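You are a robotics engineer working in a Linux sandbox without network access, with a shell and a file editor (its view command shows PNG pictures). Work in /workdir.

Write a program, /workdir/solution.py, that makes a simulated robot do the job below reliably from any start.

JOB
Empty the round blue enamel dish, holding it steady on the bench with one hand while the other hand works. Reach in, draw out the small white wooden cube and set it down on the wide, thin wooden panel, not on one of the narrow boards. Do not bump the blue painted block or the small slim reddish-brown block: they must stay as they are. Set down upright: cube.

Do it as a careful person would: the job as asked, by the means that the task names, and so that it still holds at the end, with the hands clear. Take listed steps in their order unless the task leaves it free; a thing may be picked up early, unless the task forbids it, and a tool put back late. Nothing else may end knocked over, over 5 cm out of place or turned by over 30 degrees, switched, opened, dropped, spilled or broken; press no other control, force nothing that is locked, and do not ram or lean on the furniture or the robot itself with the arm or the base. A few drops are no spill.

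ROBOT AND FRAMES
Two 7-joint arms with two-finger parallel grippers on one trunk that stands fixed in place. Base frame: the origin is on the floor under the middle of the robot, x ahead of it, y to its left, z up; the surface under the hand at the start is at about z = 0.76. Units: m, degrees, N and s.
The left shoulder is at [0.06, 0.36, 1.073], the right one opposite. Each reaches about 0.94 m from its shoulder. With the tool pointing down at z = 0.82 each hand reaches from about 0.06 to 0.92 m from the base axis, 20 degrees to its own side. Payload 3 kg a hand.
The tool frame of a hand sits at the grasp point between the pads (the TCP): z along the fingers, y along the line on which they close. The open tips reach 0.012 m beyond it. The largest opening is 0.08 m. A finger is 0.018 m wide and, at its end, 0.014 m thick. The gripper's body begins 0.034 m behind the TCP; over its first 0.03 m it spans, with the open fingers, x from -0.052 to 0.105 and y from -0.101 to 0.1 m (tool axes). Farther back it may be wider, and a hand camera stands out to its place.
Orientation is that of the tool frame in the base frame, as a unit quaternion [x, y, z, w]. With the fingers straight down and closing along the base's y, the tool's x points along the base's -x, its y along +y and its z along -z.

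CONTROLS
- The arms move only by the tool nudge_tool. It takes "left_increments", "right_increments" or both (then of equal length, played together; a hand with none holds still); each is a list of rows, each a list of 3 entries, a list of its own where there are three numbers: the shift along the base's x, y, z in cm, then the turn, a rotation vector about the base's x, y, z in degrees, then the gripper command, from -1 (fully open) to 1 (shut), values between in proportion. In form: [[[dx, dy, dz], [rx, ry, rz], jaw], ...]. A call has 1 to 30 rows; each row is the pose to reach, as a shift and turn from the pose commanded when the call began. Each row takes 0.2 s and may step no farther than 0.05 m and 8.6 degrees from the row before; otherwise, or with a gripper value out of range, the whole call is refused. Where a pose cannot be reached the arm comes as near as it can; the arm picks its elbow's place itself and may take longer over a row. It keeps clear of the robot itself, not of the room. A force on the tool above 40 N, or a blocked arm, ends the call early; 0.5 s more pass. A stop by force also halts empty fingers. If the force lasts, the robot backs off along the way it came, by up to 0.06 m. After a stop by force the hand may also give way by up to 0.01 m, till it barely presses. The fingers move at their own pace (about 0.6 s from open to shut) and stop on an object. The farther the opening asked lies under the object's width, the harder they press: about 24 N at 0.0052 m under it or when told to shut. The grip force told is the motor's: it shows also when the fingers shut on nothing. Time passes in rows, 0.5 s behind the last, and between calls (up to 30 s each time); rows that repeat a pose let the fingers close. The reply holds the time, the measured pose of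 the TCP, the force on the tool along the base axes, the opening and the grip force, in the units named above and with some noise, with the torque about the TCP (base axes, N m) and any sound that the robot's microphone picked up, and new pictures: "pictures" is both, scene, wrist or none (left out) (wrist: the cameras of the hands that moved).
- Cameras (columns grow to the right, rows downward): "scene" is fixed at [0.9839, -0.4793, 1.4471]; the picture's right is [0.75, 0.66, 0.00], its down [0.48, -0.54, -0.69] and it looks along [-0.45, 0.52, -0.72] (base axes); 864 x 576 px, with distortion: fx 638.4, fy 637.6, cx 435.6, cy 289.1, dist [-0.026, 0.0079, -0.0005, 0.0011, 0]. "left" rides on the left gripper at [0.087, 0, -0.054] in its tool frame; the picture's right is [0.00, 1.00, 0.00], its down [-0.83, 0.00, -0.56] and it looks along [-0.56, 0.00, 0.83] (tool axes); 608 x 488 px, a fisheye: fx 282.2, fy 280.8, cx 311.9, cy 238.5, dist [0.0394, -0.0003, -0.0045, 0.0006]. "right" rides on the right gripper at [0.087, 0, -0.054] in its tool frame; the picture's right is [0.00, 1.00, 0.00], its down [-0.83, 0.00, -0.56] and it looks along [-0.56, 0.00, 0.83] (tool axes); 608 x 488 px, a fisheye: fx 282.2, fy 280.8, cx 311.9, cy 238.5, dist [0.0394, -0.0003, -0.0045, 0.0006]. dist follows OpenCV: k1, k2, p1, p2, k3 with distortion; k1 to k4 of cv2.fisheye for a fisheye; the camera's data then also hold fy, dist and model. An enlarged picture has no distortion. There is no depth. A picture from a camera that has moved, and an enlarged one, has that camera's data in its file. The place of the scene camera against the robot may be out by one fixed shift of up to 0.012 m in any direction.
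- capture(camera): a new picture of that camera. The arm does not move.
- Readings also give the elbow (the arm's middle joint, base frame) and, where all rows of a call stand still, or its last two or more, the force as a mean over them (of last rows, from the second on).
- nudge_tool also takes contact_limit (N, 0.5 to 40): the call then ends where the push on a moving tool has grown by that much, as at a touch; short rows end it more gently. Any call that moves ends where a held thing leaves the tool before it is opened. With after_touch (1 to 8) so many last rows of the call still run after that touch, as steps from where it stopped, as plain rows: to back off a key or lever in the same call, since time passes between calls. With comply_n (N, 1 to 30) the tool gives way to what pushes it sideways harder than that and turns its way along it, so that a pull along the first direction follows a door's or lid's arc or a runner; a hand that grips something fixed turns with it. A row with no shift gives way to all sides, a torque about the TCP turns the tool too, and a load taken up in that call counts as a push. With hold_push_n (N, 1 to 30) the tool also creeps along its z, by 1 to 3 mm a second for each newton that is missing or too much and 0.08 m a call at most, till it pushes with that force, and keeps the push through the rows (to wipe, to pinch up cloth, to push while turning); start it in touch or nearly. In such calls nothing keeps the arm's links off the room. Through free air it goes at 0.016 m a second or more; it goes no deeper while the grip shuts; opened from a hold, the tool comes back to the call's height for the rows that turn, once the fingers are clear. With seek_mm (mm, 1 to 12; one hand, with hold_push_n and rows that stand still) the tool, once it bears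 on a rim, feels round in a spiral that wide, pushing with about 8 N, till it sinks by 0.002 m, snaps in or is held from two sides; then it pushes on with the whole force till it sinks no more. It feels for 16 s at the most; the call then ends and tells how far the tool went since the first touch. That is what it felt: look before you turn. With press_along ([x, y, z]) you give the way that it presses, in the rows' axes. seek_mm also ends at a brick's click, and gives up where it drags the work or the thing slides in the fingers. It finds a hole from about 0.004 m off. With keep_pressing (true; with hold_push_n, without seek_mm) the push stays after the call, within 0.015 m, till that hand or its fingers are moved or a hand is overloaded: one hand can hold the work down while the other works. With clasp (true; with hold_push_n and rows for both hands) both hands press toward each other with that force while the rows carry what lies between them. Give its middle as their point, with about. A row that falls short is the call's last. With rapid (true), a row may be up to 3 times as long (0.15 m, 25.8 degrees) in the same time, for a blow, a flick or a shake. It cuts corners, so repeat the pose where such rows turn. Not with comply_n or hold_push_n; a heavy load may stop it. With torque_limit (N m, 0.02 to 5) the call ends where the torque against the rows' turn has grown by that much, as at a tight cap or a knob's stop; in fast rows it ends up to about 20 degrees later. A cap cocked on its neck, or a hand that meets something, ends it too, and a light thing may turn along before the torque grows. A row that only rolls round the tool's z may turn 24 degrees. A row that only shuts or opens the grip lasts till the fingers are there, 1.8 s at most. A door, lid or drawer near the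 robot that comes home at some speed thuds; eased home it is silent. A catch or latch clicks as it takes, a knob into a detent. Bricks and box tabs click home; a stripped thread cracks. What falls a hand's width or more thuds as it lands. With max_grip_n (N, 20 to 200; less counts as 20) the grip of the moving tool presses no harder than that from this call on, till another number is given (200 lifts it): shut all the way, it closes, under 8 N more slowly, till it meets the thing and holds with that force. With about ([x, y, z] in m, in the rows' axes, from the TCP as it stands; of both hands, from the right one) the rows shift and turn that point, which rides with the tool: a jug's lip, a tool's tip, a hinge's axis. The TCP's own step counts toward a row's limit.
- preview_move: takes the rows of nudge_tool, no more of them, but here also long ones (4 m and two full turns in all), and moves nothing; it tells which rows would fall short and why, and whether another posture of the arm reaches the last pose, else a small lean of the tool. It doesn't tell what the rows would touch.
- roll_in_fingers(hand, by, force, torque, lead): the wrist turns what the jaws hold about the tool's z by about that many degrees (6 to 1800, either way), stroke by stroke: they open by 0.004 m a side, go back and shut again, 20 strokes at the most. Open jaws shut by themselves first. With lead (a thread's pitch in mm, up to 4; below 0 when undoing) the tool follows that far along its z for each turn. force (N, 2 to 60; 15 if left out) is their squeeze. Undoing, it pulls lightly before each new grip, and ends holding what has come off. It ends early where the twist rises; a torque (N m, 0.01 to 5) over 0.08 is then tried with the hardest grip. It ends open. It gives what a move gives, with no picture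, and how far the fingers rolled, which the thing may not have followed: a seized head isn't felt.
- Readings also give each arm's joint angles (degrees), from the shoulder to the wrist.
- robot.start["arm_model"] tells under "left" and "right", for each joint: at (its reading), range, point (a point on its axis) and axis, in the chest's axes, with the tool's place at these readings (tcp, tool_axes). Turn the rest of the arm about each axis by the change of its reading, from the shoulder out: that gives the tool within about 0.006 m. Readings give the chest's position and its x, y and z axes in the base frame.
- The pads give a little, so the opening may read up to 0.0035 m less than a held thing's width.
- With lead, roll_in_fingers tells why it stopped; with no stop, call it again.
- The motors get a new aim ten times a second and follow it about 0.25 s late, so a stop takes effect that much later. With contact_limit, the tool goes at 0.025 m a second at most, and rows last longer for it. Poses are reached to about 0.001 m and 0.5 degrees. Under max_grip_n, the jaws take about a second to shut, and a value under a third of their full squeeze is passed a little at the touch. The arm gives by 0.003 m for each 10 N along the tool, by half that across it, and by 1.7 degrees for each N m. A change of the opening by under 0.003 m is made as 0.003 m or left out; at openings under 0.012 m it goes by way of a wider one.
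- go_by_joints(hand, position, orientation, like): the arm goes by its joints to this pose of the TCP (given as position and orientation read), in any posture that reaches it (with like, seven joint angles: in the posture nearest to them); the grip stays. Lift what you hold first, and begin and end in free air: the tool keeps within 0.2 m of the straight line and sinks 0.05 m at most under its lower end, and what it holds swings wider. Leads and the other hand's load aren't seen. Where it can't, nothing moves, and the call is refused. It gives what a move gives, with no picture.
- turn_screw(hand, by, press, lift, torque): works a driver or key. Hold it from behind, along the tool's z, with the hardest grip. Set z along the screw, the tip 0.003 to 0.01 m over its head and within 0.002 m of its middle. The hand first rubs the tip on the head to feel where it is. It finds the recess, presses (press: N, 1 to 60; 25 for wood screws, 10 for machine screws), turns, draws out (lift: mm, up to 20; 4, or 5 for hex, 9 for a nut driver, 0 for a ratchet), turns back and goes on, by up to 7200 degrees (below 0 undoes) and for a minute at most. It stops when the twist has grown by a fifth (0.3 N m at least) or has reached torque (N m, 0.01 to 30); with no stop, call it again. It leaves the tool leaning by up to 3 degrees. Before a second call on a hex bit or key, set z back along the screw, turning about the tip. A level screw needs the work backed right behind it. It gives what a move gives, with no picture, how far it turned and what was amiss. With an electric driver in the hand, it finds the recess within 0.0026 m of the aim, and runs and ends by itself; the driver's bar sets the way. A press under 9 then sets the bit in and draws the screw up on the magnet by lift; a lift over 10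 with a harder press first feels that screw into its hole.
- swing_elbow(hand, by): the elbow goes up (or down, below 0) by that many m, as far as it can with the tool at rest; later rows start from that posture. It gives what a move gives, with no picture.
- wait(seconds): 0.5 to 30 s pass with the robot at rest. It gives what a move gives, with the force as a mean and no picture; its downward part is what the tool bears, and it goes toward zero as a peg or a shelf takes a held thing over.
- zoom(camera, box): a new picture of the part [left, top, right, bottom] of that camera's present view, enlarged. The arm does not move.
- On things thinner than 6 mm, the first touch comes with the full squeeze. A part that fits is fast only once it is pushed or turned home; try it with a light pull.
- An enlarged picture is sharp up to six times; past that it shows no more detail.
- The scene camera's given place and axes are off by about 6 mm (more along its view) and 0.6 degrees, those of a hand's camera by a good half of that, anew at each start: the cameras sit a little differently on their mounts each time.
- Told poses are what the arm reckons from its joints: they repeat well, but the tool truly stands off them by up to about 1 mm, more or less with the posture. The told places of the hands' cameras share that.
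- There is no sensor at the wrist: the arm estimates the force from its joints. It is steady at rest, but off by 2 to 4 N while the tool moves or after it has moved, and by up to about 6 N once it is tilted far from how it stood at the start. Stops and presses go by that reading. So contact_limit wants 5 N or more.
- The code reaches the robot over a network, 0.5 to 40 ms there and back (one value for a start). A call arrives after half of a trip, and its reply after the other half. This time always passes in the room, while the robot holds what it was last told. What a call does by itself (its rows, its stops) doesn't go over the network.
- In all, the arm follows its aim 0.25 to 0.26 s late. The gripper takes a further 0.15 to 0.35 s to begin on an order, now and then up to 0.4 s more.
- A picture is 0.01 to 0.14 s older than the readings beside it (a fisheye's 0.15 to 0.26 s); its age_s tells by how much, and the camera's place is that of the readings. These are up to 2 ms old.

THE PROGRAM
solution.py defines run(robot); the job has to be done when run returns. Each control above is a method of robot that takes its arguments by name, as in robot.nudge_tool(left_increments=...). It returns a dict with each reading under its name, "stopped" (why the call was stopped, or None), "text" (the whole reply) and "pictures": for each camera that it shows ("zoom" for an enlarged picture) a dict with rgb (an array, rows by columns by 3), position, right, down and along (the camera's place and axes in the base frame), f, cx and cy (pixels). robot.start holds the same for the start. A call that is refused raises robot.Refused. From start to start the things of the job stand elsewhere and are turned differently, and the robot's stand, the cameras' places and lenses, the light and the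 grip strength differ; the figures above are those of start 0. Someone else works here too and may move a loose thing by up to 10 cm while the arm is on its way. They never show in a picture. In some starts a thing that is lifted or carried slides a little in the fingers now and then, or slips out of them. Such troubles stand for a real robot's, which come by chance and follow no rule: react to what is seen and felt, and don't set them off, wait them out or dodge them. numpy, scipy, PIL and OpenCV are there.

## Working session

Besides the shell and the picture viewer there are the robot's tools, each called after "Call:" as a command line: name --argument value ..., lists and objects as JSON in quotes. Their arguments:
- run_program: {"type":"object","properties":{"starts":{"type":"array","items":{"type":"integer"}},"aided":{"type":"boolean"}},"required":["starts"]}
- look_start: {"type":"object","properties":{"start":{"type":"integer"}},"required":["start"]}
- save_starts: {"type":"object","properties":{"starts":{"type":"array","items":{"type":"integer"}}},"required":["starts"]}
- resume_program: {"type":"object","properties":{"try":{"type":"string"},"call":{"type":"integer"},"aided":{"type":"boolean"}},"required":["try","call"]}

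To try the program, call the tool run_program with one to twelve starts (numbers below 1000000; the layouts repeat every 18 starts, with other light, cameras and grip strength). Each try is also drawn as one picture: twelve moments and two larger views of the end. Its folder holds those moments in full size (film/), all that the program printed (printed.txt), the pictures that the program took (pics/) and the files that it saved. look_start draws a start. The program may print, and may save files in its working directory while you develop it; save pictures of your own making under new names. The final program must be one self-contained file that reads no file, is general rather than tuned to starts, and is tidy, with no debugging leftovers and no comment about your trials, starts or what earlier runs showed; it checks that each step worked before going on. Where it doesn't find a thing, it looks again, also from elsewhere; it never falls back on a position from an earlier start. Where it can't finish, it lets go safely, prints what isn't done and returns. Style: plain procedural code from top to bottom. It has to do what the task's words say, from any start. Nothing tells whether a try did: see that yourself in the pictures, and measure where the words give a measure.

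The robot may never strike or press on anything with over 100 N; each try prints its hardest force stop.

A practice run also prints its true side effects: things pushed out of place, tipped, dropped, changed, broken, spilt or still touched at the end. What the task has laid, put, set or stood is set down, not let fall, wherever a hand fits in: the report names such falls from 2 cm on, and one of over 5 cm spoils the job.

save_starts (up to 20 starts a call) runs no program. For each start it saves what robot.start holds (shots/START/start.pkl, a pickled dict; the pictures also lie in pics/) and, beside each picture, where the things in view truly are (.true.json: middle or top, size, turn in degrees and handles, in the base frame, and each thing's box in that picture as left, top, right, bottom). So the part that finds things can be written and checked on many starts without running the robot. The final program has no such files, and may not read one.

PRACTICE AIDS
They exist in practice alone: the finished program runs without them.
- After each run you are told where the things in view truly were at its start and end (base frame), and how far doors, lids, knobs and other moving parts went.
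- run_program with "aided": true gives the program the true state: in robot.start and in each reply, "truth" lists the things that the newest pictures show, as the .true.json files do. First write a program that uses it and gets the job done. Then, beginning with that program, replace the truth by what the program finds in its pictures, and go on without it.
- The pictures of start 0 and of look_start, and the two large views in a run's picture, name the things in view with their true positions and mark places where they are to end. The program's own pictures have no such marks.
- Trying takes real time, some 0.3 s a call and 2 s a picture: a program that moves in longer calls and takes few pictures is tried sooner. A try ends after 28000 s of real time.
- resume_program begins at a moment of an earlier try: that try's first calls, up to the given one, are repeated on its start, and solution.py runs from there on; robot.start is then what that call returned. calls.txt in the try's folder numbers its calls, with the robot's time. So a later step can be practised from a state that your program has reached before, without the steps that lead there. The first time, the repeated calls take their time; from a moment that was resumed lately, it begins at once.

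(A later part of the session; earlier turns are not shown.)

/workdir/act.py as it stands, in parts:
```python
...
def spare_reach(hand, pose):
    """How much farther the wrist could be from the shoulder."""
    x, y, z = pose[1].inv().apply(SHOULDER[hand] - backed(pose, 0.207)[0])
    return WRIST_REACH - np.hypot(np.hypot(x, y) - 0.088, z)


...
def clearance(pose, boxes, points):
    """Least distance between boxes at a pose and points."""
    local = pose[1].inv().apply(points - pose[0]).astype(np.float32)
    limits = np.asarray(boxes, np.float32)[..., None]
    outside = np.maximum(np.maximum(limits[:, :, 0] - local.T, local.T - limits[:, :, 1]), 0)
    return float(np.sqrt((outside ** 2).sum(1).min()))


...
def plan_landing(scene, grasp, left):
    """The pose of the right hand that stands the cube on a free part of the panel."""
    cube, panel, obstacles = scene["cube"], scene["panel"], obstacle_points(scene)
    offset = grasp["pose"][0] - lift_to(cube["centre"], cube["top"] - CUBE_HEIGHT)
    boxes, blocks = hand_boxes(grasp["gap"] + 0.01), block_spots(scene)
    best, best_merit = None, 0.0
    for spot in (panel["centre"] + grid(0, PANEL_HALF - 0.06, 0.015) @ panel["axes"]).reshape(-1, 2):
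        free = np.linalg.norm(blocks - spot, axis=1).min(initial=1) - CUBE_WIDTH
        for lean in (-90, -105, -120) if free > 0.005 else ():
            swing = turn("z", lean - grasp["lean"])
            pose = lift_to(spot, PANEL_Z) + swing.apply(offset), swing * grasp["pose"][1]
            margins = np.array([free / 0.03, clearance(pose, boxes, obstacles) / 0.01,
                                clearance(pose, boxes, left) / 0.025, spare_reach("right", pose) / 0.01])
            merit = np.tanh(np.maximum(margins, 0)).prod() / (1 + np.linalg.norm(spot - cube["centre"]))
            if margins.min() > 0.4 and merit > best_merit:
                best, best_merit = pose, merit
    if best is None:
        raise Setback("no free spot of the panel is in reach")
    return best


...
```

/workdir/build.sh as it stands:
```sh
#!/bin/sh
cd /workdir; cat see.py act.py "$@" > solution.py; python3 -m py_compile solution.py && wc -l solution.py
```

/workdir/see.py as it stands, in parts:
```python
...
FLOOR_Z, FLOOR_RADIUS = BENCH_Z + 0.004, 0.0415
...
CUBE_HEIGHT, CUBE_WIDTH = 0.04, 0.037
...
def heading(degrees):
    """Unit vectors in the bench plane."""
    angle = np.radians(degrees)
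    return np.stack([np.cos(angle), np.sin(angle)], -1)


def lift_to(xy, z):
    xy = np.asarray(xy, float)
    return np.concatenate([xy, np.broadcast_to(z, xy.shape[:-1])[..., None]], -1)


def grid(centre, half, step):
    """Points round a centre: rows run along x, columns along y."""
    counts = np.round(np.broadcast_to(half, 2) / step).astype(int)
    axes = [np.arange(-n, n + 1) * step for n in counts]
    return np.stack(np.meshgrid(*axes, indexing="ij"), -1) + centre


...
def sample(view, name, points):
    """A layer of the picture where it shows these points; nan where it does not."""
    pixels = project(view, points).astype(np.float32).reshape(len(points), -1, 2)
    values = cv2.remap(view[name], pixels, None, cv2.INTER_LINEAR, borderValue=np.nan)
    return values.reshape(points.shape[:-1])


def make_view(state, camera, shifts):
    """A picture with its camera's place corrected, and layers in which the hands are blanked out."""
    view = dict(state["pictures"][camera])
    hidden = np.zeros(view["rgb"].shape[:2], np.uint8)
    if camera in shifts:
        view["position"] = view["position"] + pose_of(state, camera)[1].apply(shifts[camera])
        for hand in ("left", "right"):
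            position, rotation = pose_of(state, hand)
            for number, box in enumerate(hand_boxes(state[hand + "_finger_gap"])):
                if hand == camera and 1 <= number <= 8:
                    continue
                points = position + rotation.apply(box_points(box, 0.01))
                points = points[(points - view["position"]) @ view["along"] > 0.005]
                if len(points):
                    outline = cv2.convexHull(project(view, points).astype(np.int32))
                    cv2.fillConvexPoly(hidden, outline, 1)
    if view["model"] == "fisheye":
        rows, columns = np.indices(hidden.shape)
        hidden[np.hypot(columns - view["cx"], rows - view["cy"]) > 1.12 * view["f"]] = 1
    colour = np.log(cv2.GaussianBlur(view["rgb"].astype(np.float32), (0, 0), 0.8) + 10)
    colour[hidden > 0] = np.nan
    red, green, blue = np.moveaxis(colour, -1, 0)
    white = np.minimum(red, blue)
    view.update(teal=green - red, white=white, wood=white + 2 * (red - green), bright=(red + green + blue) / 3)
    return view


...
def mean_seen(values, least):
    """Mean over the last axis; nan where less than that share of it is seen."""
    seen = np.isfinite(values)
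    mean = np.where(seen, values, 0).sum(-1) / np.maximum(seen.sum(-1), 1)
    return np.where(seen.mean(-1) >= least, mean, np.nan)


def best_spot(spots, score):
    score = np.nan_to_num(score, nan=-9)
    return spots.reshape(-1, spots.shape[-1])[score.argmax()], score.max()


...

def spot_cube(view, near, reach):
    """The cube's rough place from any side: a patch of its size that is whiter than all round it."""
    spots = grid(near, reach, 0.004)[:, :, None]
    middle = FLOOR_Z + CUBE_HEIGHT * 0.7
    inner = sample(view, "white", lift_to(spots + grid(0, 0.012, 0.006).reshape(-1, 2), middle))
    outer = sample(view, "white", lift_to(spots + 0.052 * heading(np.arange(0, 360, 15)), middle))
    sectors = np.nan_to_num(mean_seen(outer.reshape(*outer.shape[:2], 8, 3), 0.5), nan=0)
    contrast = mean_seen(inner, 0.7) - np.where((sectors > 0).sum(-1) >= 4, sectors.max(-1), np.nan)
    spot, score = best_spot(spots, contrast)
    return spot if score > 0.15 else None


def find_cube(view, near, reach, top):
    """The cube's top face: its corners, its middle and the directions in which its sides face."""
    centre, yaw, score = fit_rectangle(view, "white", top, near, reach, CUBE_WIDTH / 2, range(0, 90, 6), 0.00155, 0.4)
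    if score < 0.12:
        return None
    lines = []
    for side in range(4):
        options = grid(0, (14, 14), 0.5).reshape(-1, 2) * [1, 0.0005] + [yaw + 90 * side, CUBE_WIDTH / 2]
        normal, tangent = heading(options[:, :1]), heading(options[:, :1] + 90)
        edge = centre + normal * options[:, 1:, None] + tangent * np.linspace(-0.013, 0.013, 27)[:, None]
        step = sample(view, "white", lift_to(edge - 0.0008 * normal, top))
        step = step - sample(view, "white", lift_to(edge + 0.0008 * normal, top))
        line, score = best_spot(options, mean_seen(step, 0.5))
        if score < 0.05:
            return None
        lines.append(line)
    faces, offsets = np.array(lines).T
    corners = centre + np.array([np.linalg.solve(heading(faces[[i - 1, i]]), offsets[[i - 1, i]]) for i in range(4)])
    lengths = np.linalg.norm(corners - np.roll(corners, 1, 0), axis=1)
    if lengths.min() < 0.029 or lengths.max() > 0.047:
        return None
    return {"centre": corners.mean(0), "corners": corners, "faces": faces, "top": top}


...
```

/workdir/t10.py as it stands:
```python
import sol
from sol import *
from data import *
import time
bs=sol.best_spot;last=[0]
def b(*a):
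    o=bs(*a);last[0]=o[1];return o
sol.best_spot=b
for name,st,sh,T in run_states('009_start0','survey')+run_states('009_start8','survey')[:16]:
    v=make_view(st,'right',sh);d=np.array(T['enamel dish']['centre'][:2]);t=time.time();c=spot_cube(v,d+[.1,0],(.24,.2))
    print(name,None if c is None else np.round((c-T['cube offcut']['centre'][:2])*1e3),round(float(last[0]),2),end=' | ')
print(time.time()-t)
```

```bash
cd /workdir && python3 - <<'E'
s=open('see.py').read()
a=s.index("def spot_cube(");b=s.index("def find_cube(")
s=s[:a]+'''def spot_cube(view, near, reach):
    """The cube's rough place from any side: a patch of its size, paler than the bench and than all round it."""
    spots = grid(near, reach, 0.004)[:, :, None]
    middle = FLOOR_Z + CUBE_HEIGHT * 0.8
    inner = sample(view, "pale", lift_to(spots + grid(0, 0.012, 0.006).reshape(-1, 2), middle))
    outer = sample(view, "pale", lift_to(spots + 0.052 * heading(np.arange(0, 360, 15)), middle))
    sectors = mean_seen(outer.reshape(*outer.shape[:2], 8, 3), 0.5)
    around = np.fmax(np.fmax.reduce(sectors, -1), np.nanmedian(inner))
    around[np.isnan(sectors).sum(-1) > 4] = np.nan
    spot, score = best_spot(spots, mean_seen(inner, 0.7) - around)
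    return spot if score > 0.15 else None


'''+s[b:]
s=s.replace('''    white = np.minimum(red, blue)
    view.update(teal=green - red, white=white, wood=white + 2 * (red - green), bright=(red + green + blue) / 3)
''','''    white, teal = np.minimum(red, blue), green - red
    view.update(teal=teal, white=white, pale=white - 0.7 * teal, wood=white - 2 * teal, bright=colour.mean(-1))
''')
open('see.py','w').write(s)
s=open('act.py').read()
s=s.replace('''            margins = np.array([free / 0.03, clearance(pose, boxes, obstacles) / 0.01,
                                clearance(pose, boxes, left) / 0.025, spare_reach("right", pose) / 0.01])
            merit = np.tanh(np.maximum(margins, 0)).prod() / (1 + np.linalg.norm(spot - cube["centre"]))
''','''            margins = np.array([free / 0.025, clearance(pose, boxes, obstacles) / 0.008,
                                clearance(pose, boxes, left) / 0.018, spare_reach("right", pose) / 0.008])
            effort = 3 * np.linalg.norm(spot - cube["centre"]) + 0.3 * swing.magnitude()
            merit = np.tanh(np.maximum(margins, 0)).prod() / (1 + effort)
''')
open('act.py','w').write(s)
E
./build.sh && cp solution.py sol.py && python3 t6.py | cut -c1-120 | head -6; python3 t10.py; ./build.sh dbg.py
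cat > lg.py <<'E'
import sys,re
# compact digest of dev logs
for run in sys.argv[1:]:
    o=[]
    for l in open(f'runs/{run}/log.txt').read().split('\n'):
        a=l.split()
        if not a: continue
        if not a[0].isdigit():
            if a[0]=='find_camera_shift' and a[1]!='None': continue
            t=re.sub(r' [\d.]+s$','',l.strip()).replace('find_','').replace('.0,',',').replace('.0]',']').replace('0.8180000000000001','.818').replace(', ',',')
            if a[0]=='find_cube': t=re.sub(r',\[[^\]]*\]\)',')',t)
            if a[0]=='take_cube': t='GRASP '+re.sub(r"'pose': \(\[[^\]]*\],|'|: ",' ',t[9:])
            if a[0]=='plan_route': continue
            o.append(t)
        elif 'hold_dish/set_gap' in l: o.append('PINCH '+re.search(r'gap [\d.]+ [\d.]+',l).group(0))
        elif 'stopped' in l and 'carry_cube right' not in l: o.append('STOP#%s %s %s'%(a[0],a[3],l[l.index('stopped')+25:][:45]))
    print(run,'|'.join(o))
E
```

```text
695 solution.py
(0.436, 0.02) b 37 lean -87 tilt 43 depth 0.010 room 0.0050 apart 0.014 land [ 0.19  -0.006  0.808] lean -90 route [[0.0
(0.5, 0.007) b 37 lean -87 tilt 43 depth 0.010 room 0.0050 apart 0.014 land [ 0.19  -0.006  0.808] lean -90 route [[0.00
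(0.6, 0.06) b 37 lean -87 tilt 43 depth 0.010 room 0.0050 apart 0.014 land [ 0.188 -0.021  0.808] lean -105 route [[0.00
(0.6, -0.03) b 37 lean -87 tilt 43 depth 0.010 room 0.0050 apart 0.014 land [ 0.19  -0.006  0.808] lean -90 route [[0.00
10 b 45 lean -77 tilt 43 depth 0.010 room 0.0050 apart 0.014 land [ 0.19  -0.006  0.808] lean -90 route [[0.007, -0.029,
25 b 61 lean -62 tilt 49 depth 0.010 room 0.0037 apart 0.014 land [ 0.19  -0.     0.808] lean -90 route [[0.011, -0.021,
009_start0:4 [-1.  5.] 0.62 | 009_start0:6 [-5.  5.] 0.61 | 009_start0:8 [-1.  5.] 0.62 | 009_start0:19 [-9. -4.] 0.53 | 009_start0:21 [-6.  1.] 0.52 | 009_start0:23 [-6. -3.] 0.55 | 009_start0:37 [11. 15.] 0.42 | 009_start0:39 [15. 11.] 0.4 | 009_start0:41 [27.  7.] 0.43 | 009_start0:43 [15. 15.] 0.42 | 009_start8:4 [-1.  9.] 0.65 | 009_start8:6 [-1.  9.] 0.65 | 009_start8:8 [-5.  5.] 0.65 | 009_start8:19 [-5. -3.] 0.57 | 009_start8:21 [-6.  1.] 0.58 | 009_start8:23 [-6. -3.] 0.58 | 009_start8:37 [11. 11.] 0.42 | 009_start8:39 [11. 11.] 0.42 | 009_start8:41 [15.  7.] 0.41 | 009_start8:43 [11. 11.] 0.42 | 009_start8:45 [11.  7.] 0.43 | 009_start8:47 [11. 11.] 0.42 | 009_start8:49 [15.  7.] 0.41 | 009_start8:51 [11. 11.] 0.42 | 009_start8:62 [10. 10.] 0.43 | 009_start8:64 [10. 10.] 0.42 | 0.04570364952087402
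743 solution.py
```

Call:
run_program --starts '[0,8,112,113]' --aided true

```text
start 0: the program ran to its end; ended at 53 s after 39 calls; force stops 0; side effects: none; picture: runs/010_start0/film.png
truly, at the start (base frame, m): enamel dish middle [0.5, 0.007, 0.778], turned -90.0 degrees; cube offcut middle [0.501, 0.006, 0.784], turned -90.0 degrees; spare panel top top [0.735, 0.007, 0.778], turned -90.0 degrees; painted offcut middle [0.73, 0.146, 0.793], turned -90.0 degrees; slim offcut middle [0.737, -0.135, 0.788], turned -90.0 degrees; yellow tape lock middle [0.677, -0.258, 0.799], slid to 0.0 (shut 0.0, open 0.01); yellow tape measure middle [0.67, -0.298, 0.795], turned 80.0 degrees; yellow tape hook middle [0.672, -0.286, 0.769], slid to -0.0 (shut 0.0, open 0.554); sanding block middle [0.68, 0.337, 0.775], turned -5.0 degrees; spare panel middle [0.735, 0.007, 0.769], turned -89.0 degrees; red pencil middle [0.81, -0.343, 0.764], turned -10.0 degrees; front nail middle [0.83, 0.352, 0.818], slid to 0.0 (shut 0.0, open 0.029); small try square middle [0.793, -0.52, 0.765], turned 0.0 degrees; middle nail middle [0.89, 0.352, 0.818], slid to 0.0 (shut 0.0, open 0.029); felt waxing block middle [0.935, -0.293, 0.774], turned -80.0 degrees; nailed block middle [0.89, 0.352, 0.782], turned 0.0 degrees
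truly, at the end (base frame, m): enamel dish middle [0.498, 0.007, 0.778], turned -92.0 degrees; cube offcut middle [0.69, -0.005, 0.798], turned -94.0 degrees; spare panel top top [0.735, 0.007, 0.778], turned -90.0 degrees; painted offcut middle [0.73, 0.146, 0.793], turned -90.0 degrees; slim offcut middle [0.737, -0.135, 0.788], turned -90.0 degrees; yellow tape lock middle [0.677, -0.258, 0.799], slid to 0.0 (shut 0.0, open 0.01); yellow tape measure middle [0.67, -0.298, 0.795], turned 80.0 degrees; yellow tape hook middle [0.672, -0.286, 0.769], slid to -0.0 (shut 0.0, open 0.554); sanding block middle [0.68, 0.337, 0.775], turned -5.0 degrees; front nail middle [0.83, 0.352, 0.818], slid to 0.0 (shut 0.0, open 0.029); spare panel middle [0.735, 0.007, 0.769], turned -89.0 degrees; red pencil middle [0.81, -0.343, 0.764], turned -10.0 degrees; small try square middle [0.793, -0.52, 0.765], turned 0.0 degrees; middle nail middle [0.89, 0.352, 0.818], slid to 0.0 (shut 0.0, open 0.029); nailed block middle [0.89, 0.352, 0.782], turned 0.0 degrees
truly, parts that move: yellow tape lock slides from 0 (shut) to 10 (open) mm: 0 at the start, 0 to 0 on the way, 0 at the end; yellow tape hook slides from 0 (shut) to 554 (open) mm: -0 at the start, -0 to -0 on the way, -0 at the end; front nail slides from 0 (shut) to 29 (open) mm: 0 at the start, 0 to 0 on the way, 0 at the end; middle nail slides from 0 (shut) to 29 (open) mm: 0 at the start, 0 to 0 on the way, 0 at the end
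The dish is empty and the cube stands on the panel.

start 8: the program ran to its end; ended at 53 s after 39 calls; force stops 0; side effects: none; picture: runs/010_start8/film.png
truly, at the start (base frame, m): enamel dish middle [0.6, 0.06, 0.778], turned -90.0 degrees; cube offcut middle [0.601, 0.059, 0.784], turned -90.0 degrees; spare panel top top [0.835, 0.06, 0.778], turned -90.0 degrees; painted offcut middle [0.83, 0.199, 0.793], turned -90.0 degrees; slim offcut middle [0.837, -0.082, 0.788], turned -90.0 degrees; yellow tape lock middle [0.777, -0.205, 0.799], slid to 0.0 (shut 0.0, open 0.01); yellow tape measure middle [0.77, -0.245, 0.795], turned 80.0 degrees; yellow tape hook middle [0.772, -0.233, 0.769], slid to -0.0 (shut 0.0, open 0.554); red pencil middle [0.91, -0.29, 0.764], turned -10.0 degrees; small try square middle [0.893, -0.47, 0.765], turned 0.0 degrees; spare panel middle [0.835, 0.06, 0.769], turned -89.0 degrees
truly, at the end (base frame, m): enamel dish middle [0.599, 0.06, 0.778], turned -91.0 degrees; cube offcut middle [0.791, 0.031, 0.798], turned -108.0 degrees; spare panel top top [0.835, 0.06, 0.778], turned -90.0 degrees; painted offcut middle [0.83, 0.199, 0.793], turned -90.0 degrees; slim offcut middle [0.837, -0.082, 0.788], turned -90.0 degrees; yellow tape lock middle [0.777, -0.205, 0.799], slid to 0.0 (shut 0.0, open 0.01); yellow tape measure middle [0.77, -0.245, 0.795], turned 80.0 degrees; yellow tape hook middle [0.772, -0.233, 0.769], slid to -0.0 (shut 0.0, open 0.554); sanding block middle [0.78, 0.39, 0.775], turned -5.0 degrees; front nail middle [0.93, 0.405, 0.818], slid to 0.0 (shut 0.0, open 0.029); spare panel middle [0.835, 0.06, 0.769], turned -89.0 degrees; red pencil middle [0.91, -0.29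, 0.764], turned -10.0 degrees; middle nail middle [0.99, 0.405, 0.818], slid to 0.0 (shut 0.0, open 0.029); small try square middle [0.893, -0.47, 0.765], turned 0.0 degrees; nailed block middle [0.99, 0.405, 0.782], turned 0.0 degrees
truly, parts that move: yellow tape lock slides from 0 (shut) to 10 (open) mm: 0 at the start, 0 to 0 on the way, 0 at the end; yellow tape hook slides from 0 (shut) to 554 (open) mm: -0 at the start, -0 to -0 on the way, -0 at the end; front nail slides from 0 (shut) to 29 (open) mm: 0 at the start, 0 to 0 on the way, 0 at the end; tool drawer slides from 0 (shut) to 320 (open) mm: 0 at the start, 0 to 0 on the way, 0 at the end; middle nail slides from 0 (shut) to 29 (open) mm: 0 at the start, 0 to 0 on the way, 0 at the end; sundries drawer slides from 0 (shut) to 320 (open) mm: 0 at the start, 0 to 0 on the way, 0 at the end
The dish is empty and the cube stands on the panel.

start 112: the program ran to its end; ended at 54 s after 39 calls; force stops 0; side effects: none; picture: runs/010_start112/film.png
truly, at the start (base frame, m): enamel dish middle [0.595, 0.02, 0.778], turned -90.0 degrees; cube offcut middle [0.596, 0.019, 0.784], turned -90.0 degrees; spare panel top top [0.83, 0.02, 0.778], turned -90.0 degrees; painted offcut middle [0.825, 0.159, 0.793], turned -90.0 degrees; slim offcut middle [0.832, -0.122, 0.788], turned -90.0 degrees; yellow tape lock middle [0.772, -0.245, 0.799], slid to 0.0 (shut 0.0, open 0.01); yellow tape measure middle [0.765, -0.285, 0.795], turned 80.0 degrees; sanding block middle [0.775, 0.35, 0.775], turned -5.0 degrees; yellow tape hook middle [0.767, -0.273, 0.769], slid to -0.0 (shut 0.0, open 0.554); sundries drawer middle [0.593, 0.04, 0.632], slid to 0.0 (shut 0.0, open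 0.32); small try square middle [0.843, -0.47, 0.765], turned 0.0 degrees; tool drawer middle [0.593, 0.5, 0.632], slid to 0.0 (shut 0.0, open 0.32)
truly, at the end (base frame, m): enamel dish middle [0.593, 0.022, 0.778], turned -91.0 degrees; cube offcut middle [0.785, 0.006, 0.798], turned -94.0 degrees; spare panel top top [0.83, 0.02, 0.778], turned -90.0 degrees; painted offcut middle [0.825, 0.159, 0.793], turned -90.0 degrees; slim offcut middle [0.832, -0.122, 0.788], turned -90.0 degrees; yellow tape lock middle [0.772, -0.245, 0.799], slid to 0.0 (shut 0.0, open 0.01); yellow tape measure middle [0.765, -0.285, 0.795], turned 80.0 degrees; yellow tape hook middle [0.767, -0.273, 0.769], slid to -0.0 (shut 0.0, open 0.554); sanding block middle [0.775, 0.35, 0.775], turned -5.0 degrees; front nail middle [0.925, 0.365, 0.818], slid to 0.0 (shut 0.0, open 0.029); small try square middle [0.843, -0.47, 0.765], turned 0.0 degrees; spare panel middle [0.83, 0.02, 0.769], turned -89.0 degrees; red pencil middle [0.905, -0.33, 0.764], turned -10.0 degrees; middle nail middle [0.985, 0.365, 0.818], slid to 0.0 (shut 0.0, open 0.029); nailed block middle [0.985, 0.365, 0.782], turned 0.0 degrees
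truly, parts that move: yellow tape lock slides from 0 (shut) to 10 (open) mm: 0 at the start, 0 to 0 on the way, 0 at the end; yellow tape hook slides from 0 (shut) to 554 (open) mm: -0 at the start, -0 to -0 on the way, -0 at the end; sundries drawer slides from 0 (shut) to 320 (open) mm: 0 at the start, 0 to 0 on the way, 0 at the end; tool drawer slides from 0 (shut) to 320 (open) mm: 0 at the start, 0 to 0 on the way, 0 at the end; front nail slides from 0 (shut) to 29 (open) mm: 0 at the start, 0 to 0 on the way, 0 at the end; middle nail slides from 0 (shut) to 29 (open) mm: 0 at the start, 0 to 0 on the way, 0 at the end
The dish is empty and the cube stands on the panel.

start 113: the program ran to its end; ended at 53 s after 39 calls; force stops 0; side effects: none; picture: runs/010_start113/film.png
truly, at the start (base frame, m): enamel dish middle [0.484, 0.02, 0.778], turned -90.0 degrees; cube offcut middle [0.485, 0.019, 0.784], turned -90.0 degrees; spare panel top top [0.719, 0.02, 0.778], turned -90.0 degrees; painted offcut middle [0.714, 0.159, 0.793], turned -90.0 degrees; slim offcut middle [0.721, -0.122, 0.788], turned -90.0 degrees; yellow tape lock middle [0.661, -0.245, 0.799], slid to 0.0 (shut 0.0, open 0.01); yellow tape measure middle [0.654, -0.285, 0.795], turned 80.0 degrees; yellow tape hook middle [0.656, -0.273, 0.769], slid to -0.0 (shut 0.0, open 0.554); sanding block middle [0.664, 0.35, 0.775], turned -5.0 degrees; spare panel middle [0.719, 0.02, 0.769], turned -89.0 degrees; red pencil middle [0.794, -0.33, 0.764], turned -10.0 degrees; front nail middle [0.814, 0.365, 0.818], slid to 0.0 (shut 0.0, open 0.029); felt waxing block middle [0.919, -0.28, 0.774], turned -80.0 degrees; small try square middle [0.843, -0.47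, 0.765], turned 0.0 degrees; planed board middle [0.899, 0.02, 0.775], turned -91.0 degrees; sundries drawer middle [0.593, 0.04, 0.632], slid to 0.0 (shut 0.0, open 0.32)
truly, at the end (base frame, m): enamel dish middle [0.482, 0.02, 0.778], turned -91.0 degrees; cube offcut middle [0.674, 0.006, 0.798], turned -93.0 degrees; spare panel top top [0.719, 0.02, 0.778], turned -90.0 degrees; painted offcut middle [0.714, 0.159, 0.793], turned -90.0 degrees; slim offcut middle [0.721, -0.122, 0.788], turned -90.0 degrees; yellow tape lock middle [0.661, -0.245, 0.799], slid to 0.0 (shut 0.0, open 0.01); yellow tape measure middle [0.654, -0.285, 0.795], turned 80.0 degrees; yellow tape hook middle [0.656, -0.273, 0.769], slid to -0.0 (shut 0.0, open 0.554); sanding block middle [0.664, 0.35, 0.775], turned -5.0 degrees; front nail middle [0.814, 0.365, 0.818], slid to 0.0 (shut 0.0, open 0.029); spare panel middle [0.719, 0.02, 0.769], turned -89.0 degrees; red pencil middle [0.794, -0.33, 0.764], turned -10.0 degrees; middle nail middle [0.874, 0.365, 0.818], slid to 0.0 (shut 0.0, open 0.029); small try square middle [0.843, -0.47, 0.765], turned 0.0 degrees; sundries drawer middle [0.593, 0.04, 0.632], slid to 0.0 (shut 0.0, open 0.32); nailed block middle [0.874, 0.365, 0.782], turned 0.0 degrees
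truly, parts that move: yellow tape lock slides from 0 (shut) to 10 (open) mm: 0 at the start, 0 to 0 on the way, 0 at the end; yellow tape hook slides from 0 (shut) to 554 (open) mm: -0 at the start, -0 to -0 on the way, -0 at the end; front nail slides from 0 (shut) to 29 (open) mm: 0 at the start, 0 to 0 on the way, 0 at the end; sundries drawer slides from 0 (shut) to 320 (open) mm: 0 at the start, 0 to 0 on the way, 0 at the end; middle nail slides from 0 (shut) to 29 (open) mm: 0 at the start, 0 to 0 on the way, 0 at the end; tool drawer slides from 0 (shut) to 320 (open) mm: 0 at the start, 0 to 0 on the way, 0 at the end
The dish is empty and the cube stands on the panel.
```

```bash
cd /workdir && python3 lg.py $(ls runs | grep ^010)
```

```text
010_start0 dish [-1,-1]|dish [-1,-1]|panel ([0,3],0.23,459)|spot_cube [-2,8]|dish [-1,-0.5]|cube ([-1.6,0.2],0.804)|plan_pinch 37|dish [-0.5,0]|dish [-0.5,1]|PINCH gap 0.0026 23.7|panel ([-1.5,3],0.18,499)|spot_cube [-8.5,1]|dish [-2,-2]|cube ([-2.9,-0.7],0.804)|dish [-0.5,-2]|cube ([-1.6,-1.2],0.804)|GRASP  { 49), gap  0.0511, lean  -88.25, depth  0.005, room  0.007, merit  0.987}|plan_landing ([0.6887,-0.0117,0.813],-90.0)|panel ([-1.5,4],0.18,633)|spot_cube [3.5,6]|cube ([-1.2,0.3],.818)
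010_start112 dish [1,-2]|dish [-1,-1.5]|panel ([-2,-0],0.24,439)|spot_cube [-4,7]|dish [-1,0]|cube ([-1.9,0.9],0.804)|plan_pinch 37|dish [-0.5,2.5]|dish [-0.5,3.5]|PINCH gap 0.0027 20.4|panel ([-1.5,1.5],0.21,480)|spot_cube [-6.5,0.5]|dish [-1,-0.5]|cube ([-1.2,1],0.804)|dish [-1,-0.5]|cube ([-1.2,-0.5],0.804)|GRASP  { 43), gap  0.0519, lean  -86.75, depth  0.01, room  0.005, merit  1.0185}|plan_landing ([0.7838,-0.0002,0.808],-90.0)|panel ([-2,1.5],0.21,609)|spot_cube [3,15.5]|cube ([-1.8,0.6],.818)
010_start113 dish [-0.5,-2.5]|dish [-1,-3]|panel ([-3.5,-0.5],0.23,460)|spot_cube [-1.5,6.5]|dish [-1,-1.5]|cube ([-1.6,-0.4],0.804)|plan_pinch 37|dish [-0.5,-1]|dish [-0.5,0]|PINCH gap 0.0027 20.9|panel ([-1.5,0.1],0.18,491)|spot_cube [-8.5,0]|dish [-1,-2.5]|cube ([-1.9,-0.3],0.804)|dish [-0.5,-2.5]|cube ([-0.5,-1.4],0.804)|GRASP  { 43), gap  0.0517, lean  -87.25, depth  0.01, room  0.0051, merit  1.0271}|plan_landing ([0.6729,-0.0021,0.808],-90.0)|panel ([-2.4,-1.5],0.18,626)|spot_cube [0.5,3.5]|cube ([-1.4,-0.6],.818)
010_start8 dish [1,-0.5]|dish [0.5,-0.5]|panel ([0,1.5],0.24,439)|spot_cube [0,8.5]|dish [-0.5,-0.5]|cube ([-1.2,0.8],0.804)|plan_pinch 37|dish [1,1]|dish [0.5,1]|PINCH gap 0.0029 16.2|panel ([-0.5,1],0.21,476)|spot_cube [-3.5,1]|dish [-0.5,0.5]|cube ([-1.8,1.2],0.804)|dish [-0,0]|cube ([-0.1,-0.3],0.804)|GRASP  { 43), gap  0.0515, lean  -87.75, depth  0.01, room  0.005, merit  1.0224}|plan_landing ([0.7882,0.0248,0.808],-105.0)|panel ([-2,-0],0.2,597)|spot_cube [8,13]|cube ([-1.3,1.3],.818)
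```

```bash
cd /workdir && ./build.sh && mkdir -p keep && cp solution.py keep/v1.py
```

```text
695 solution.py
```

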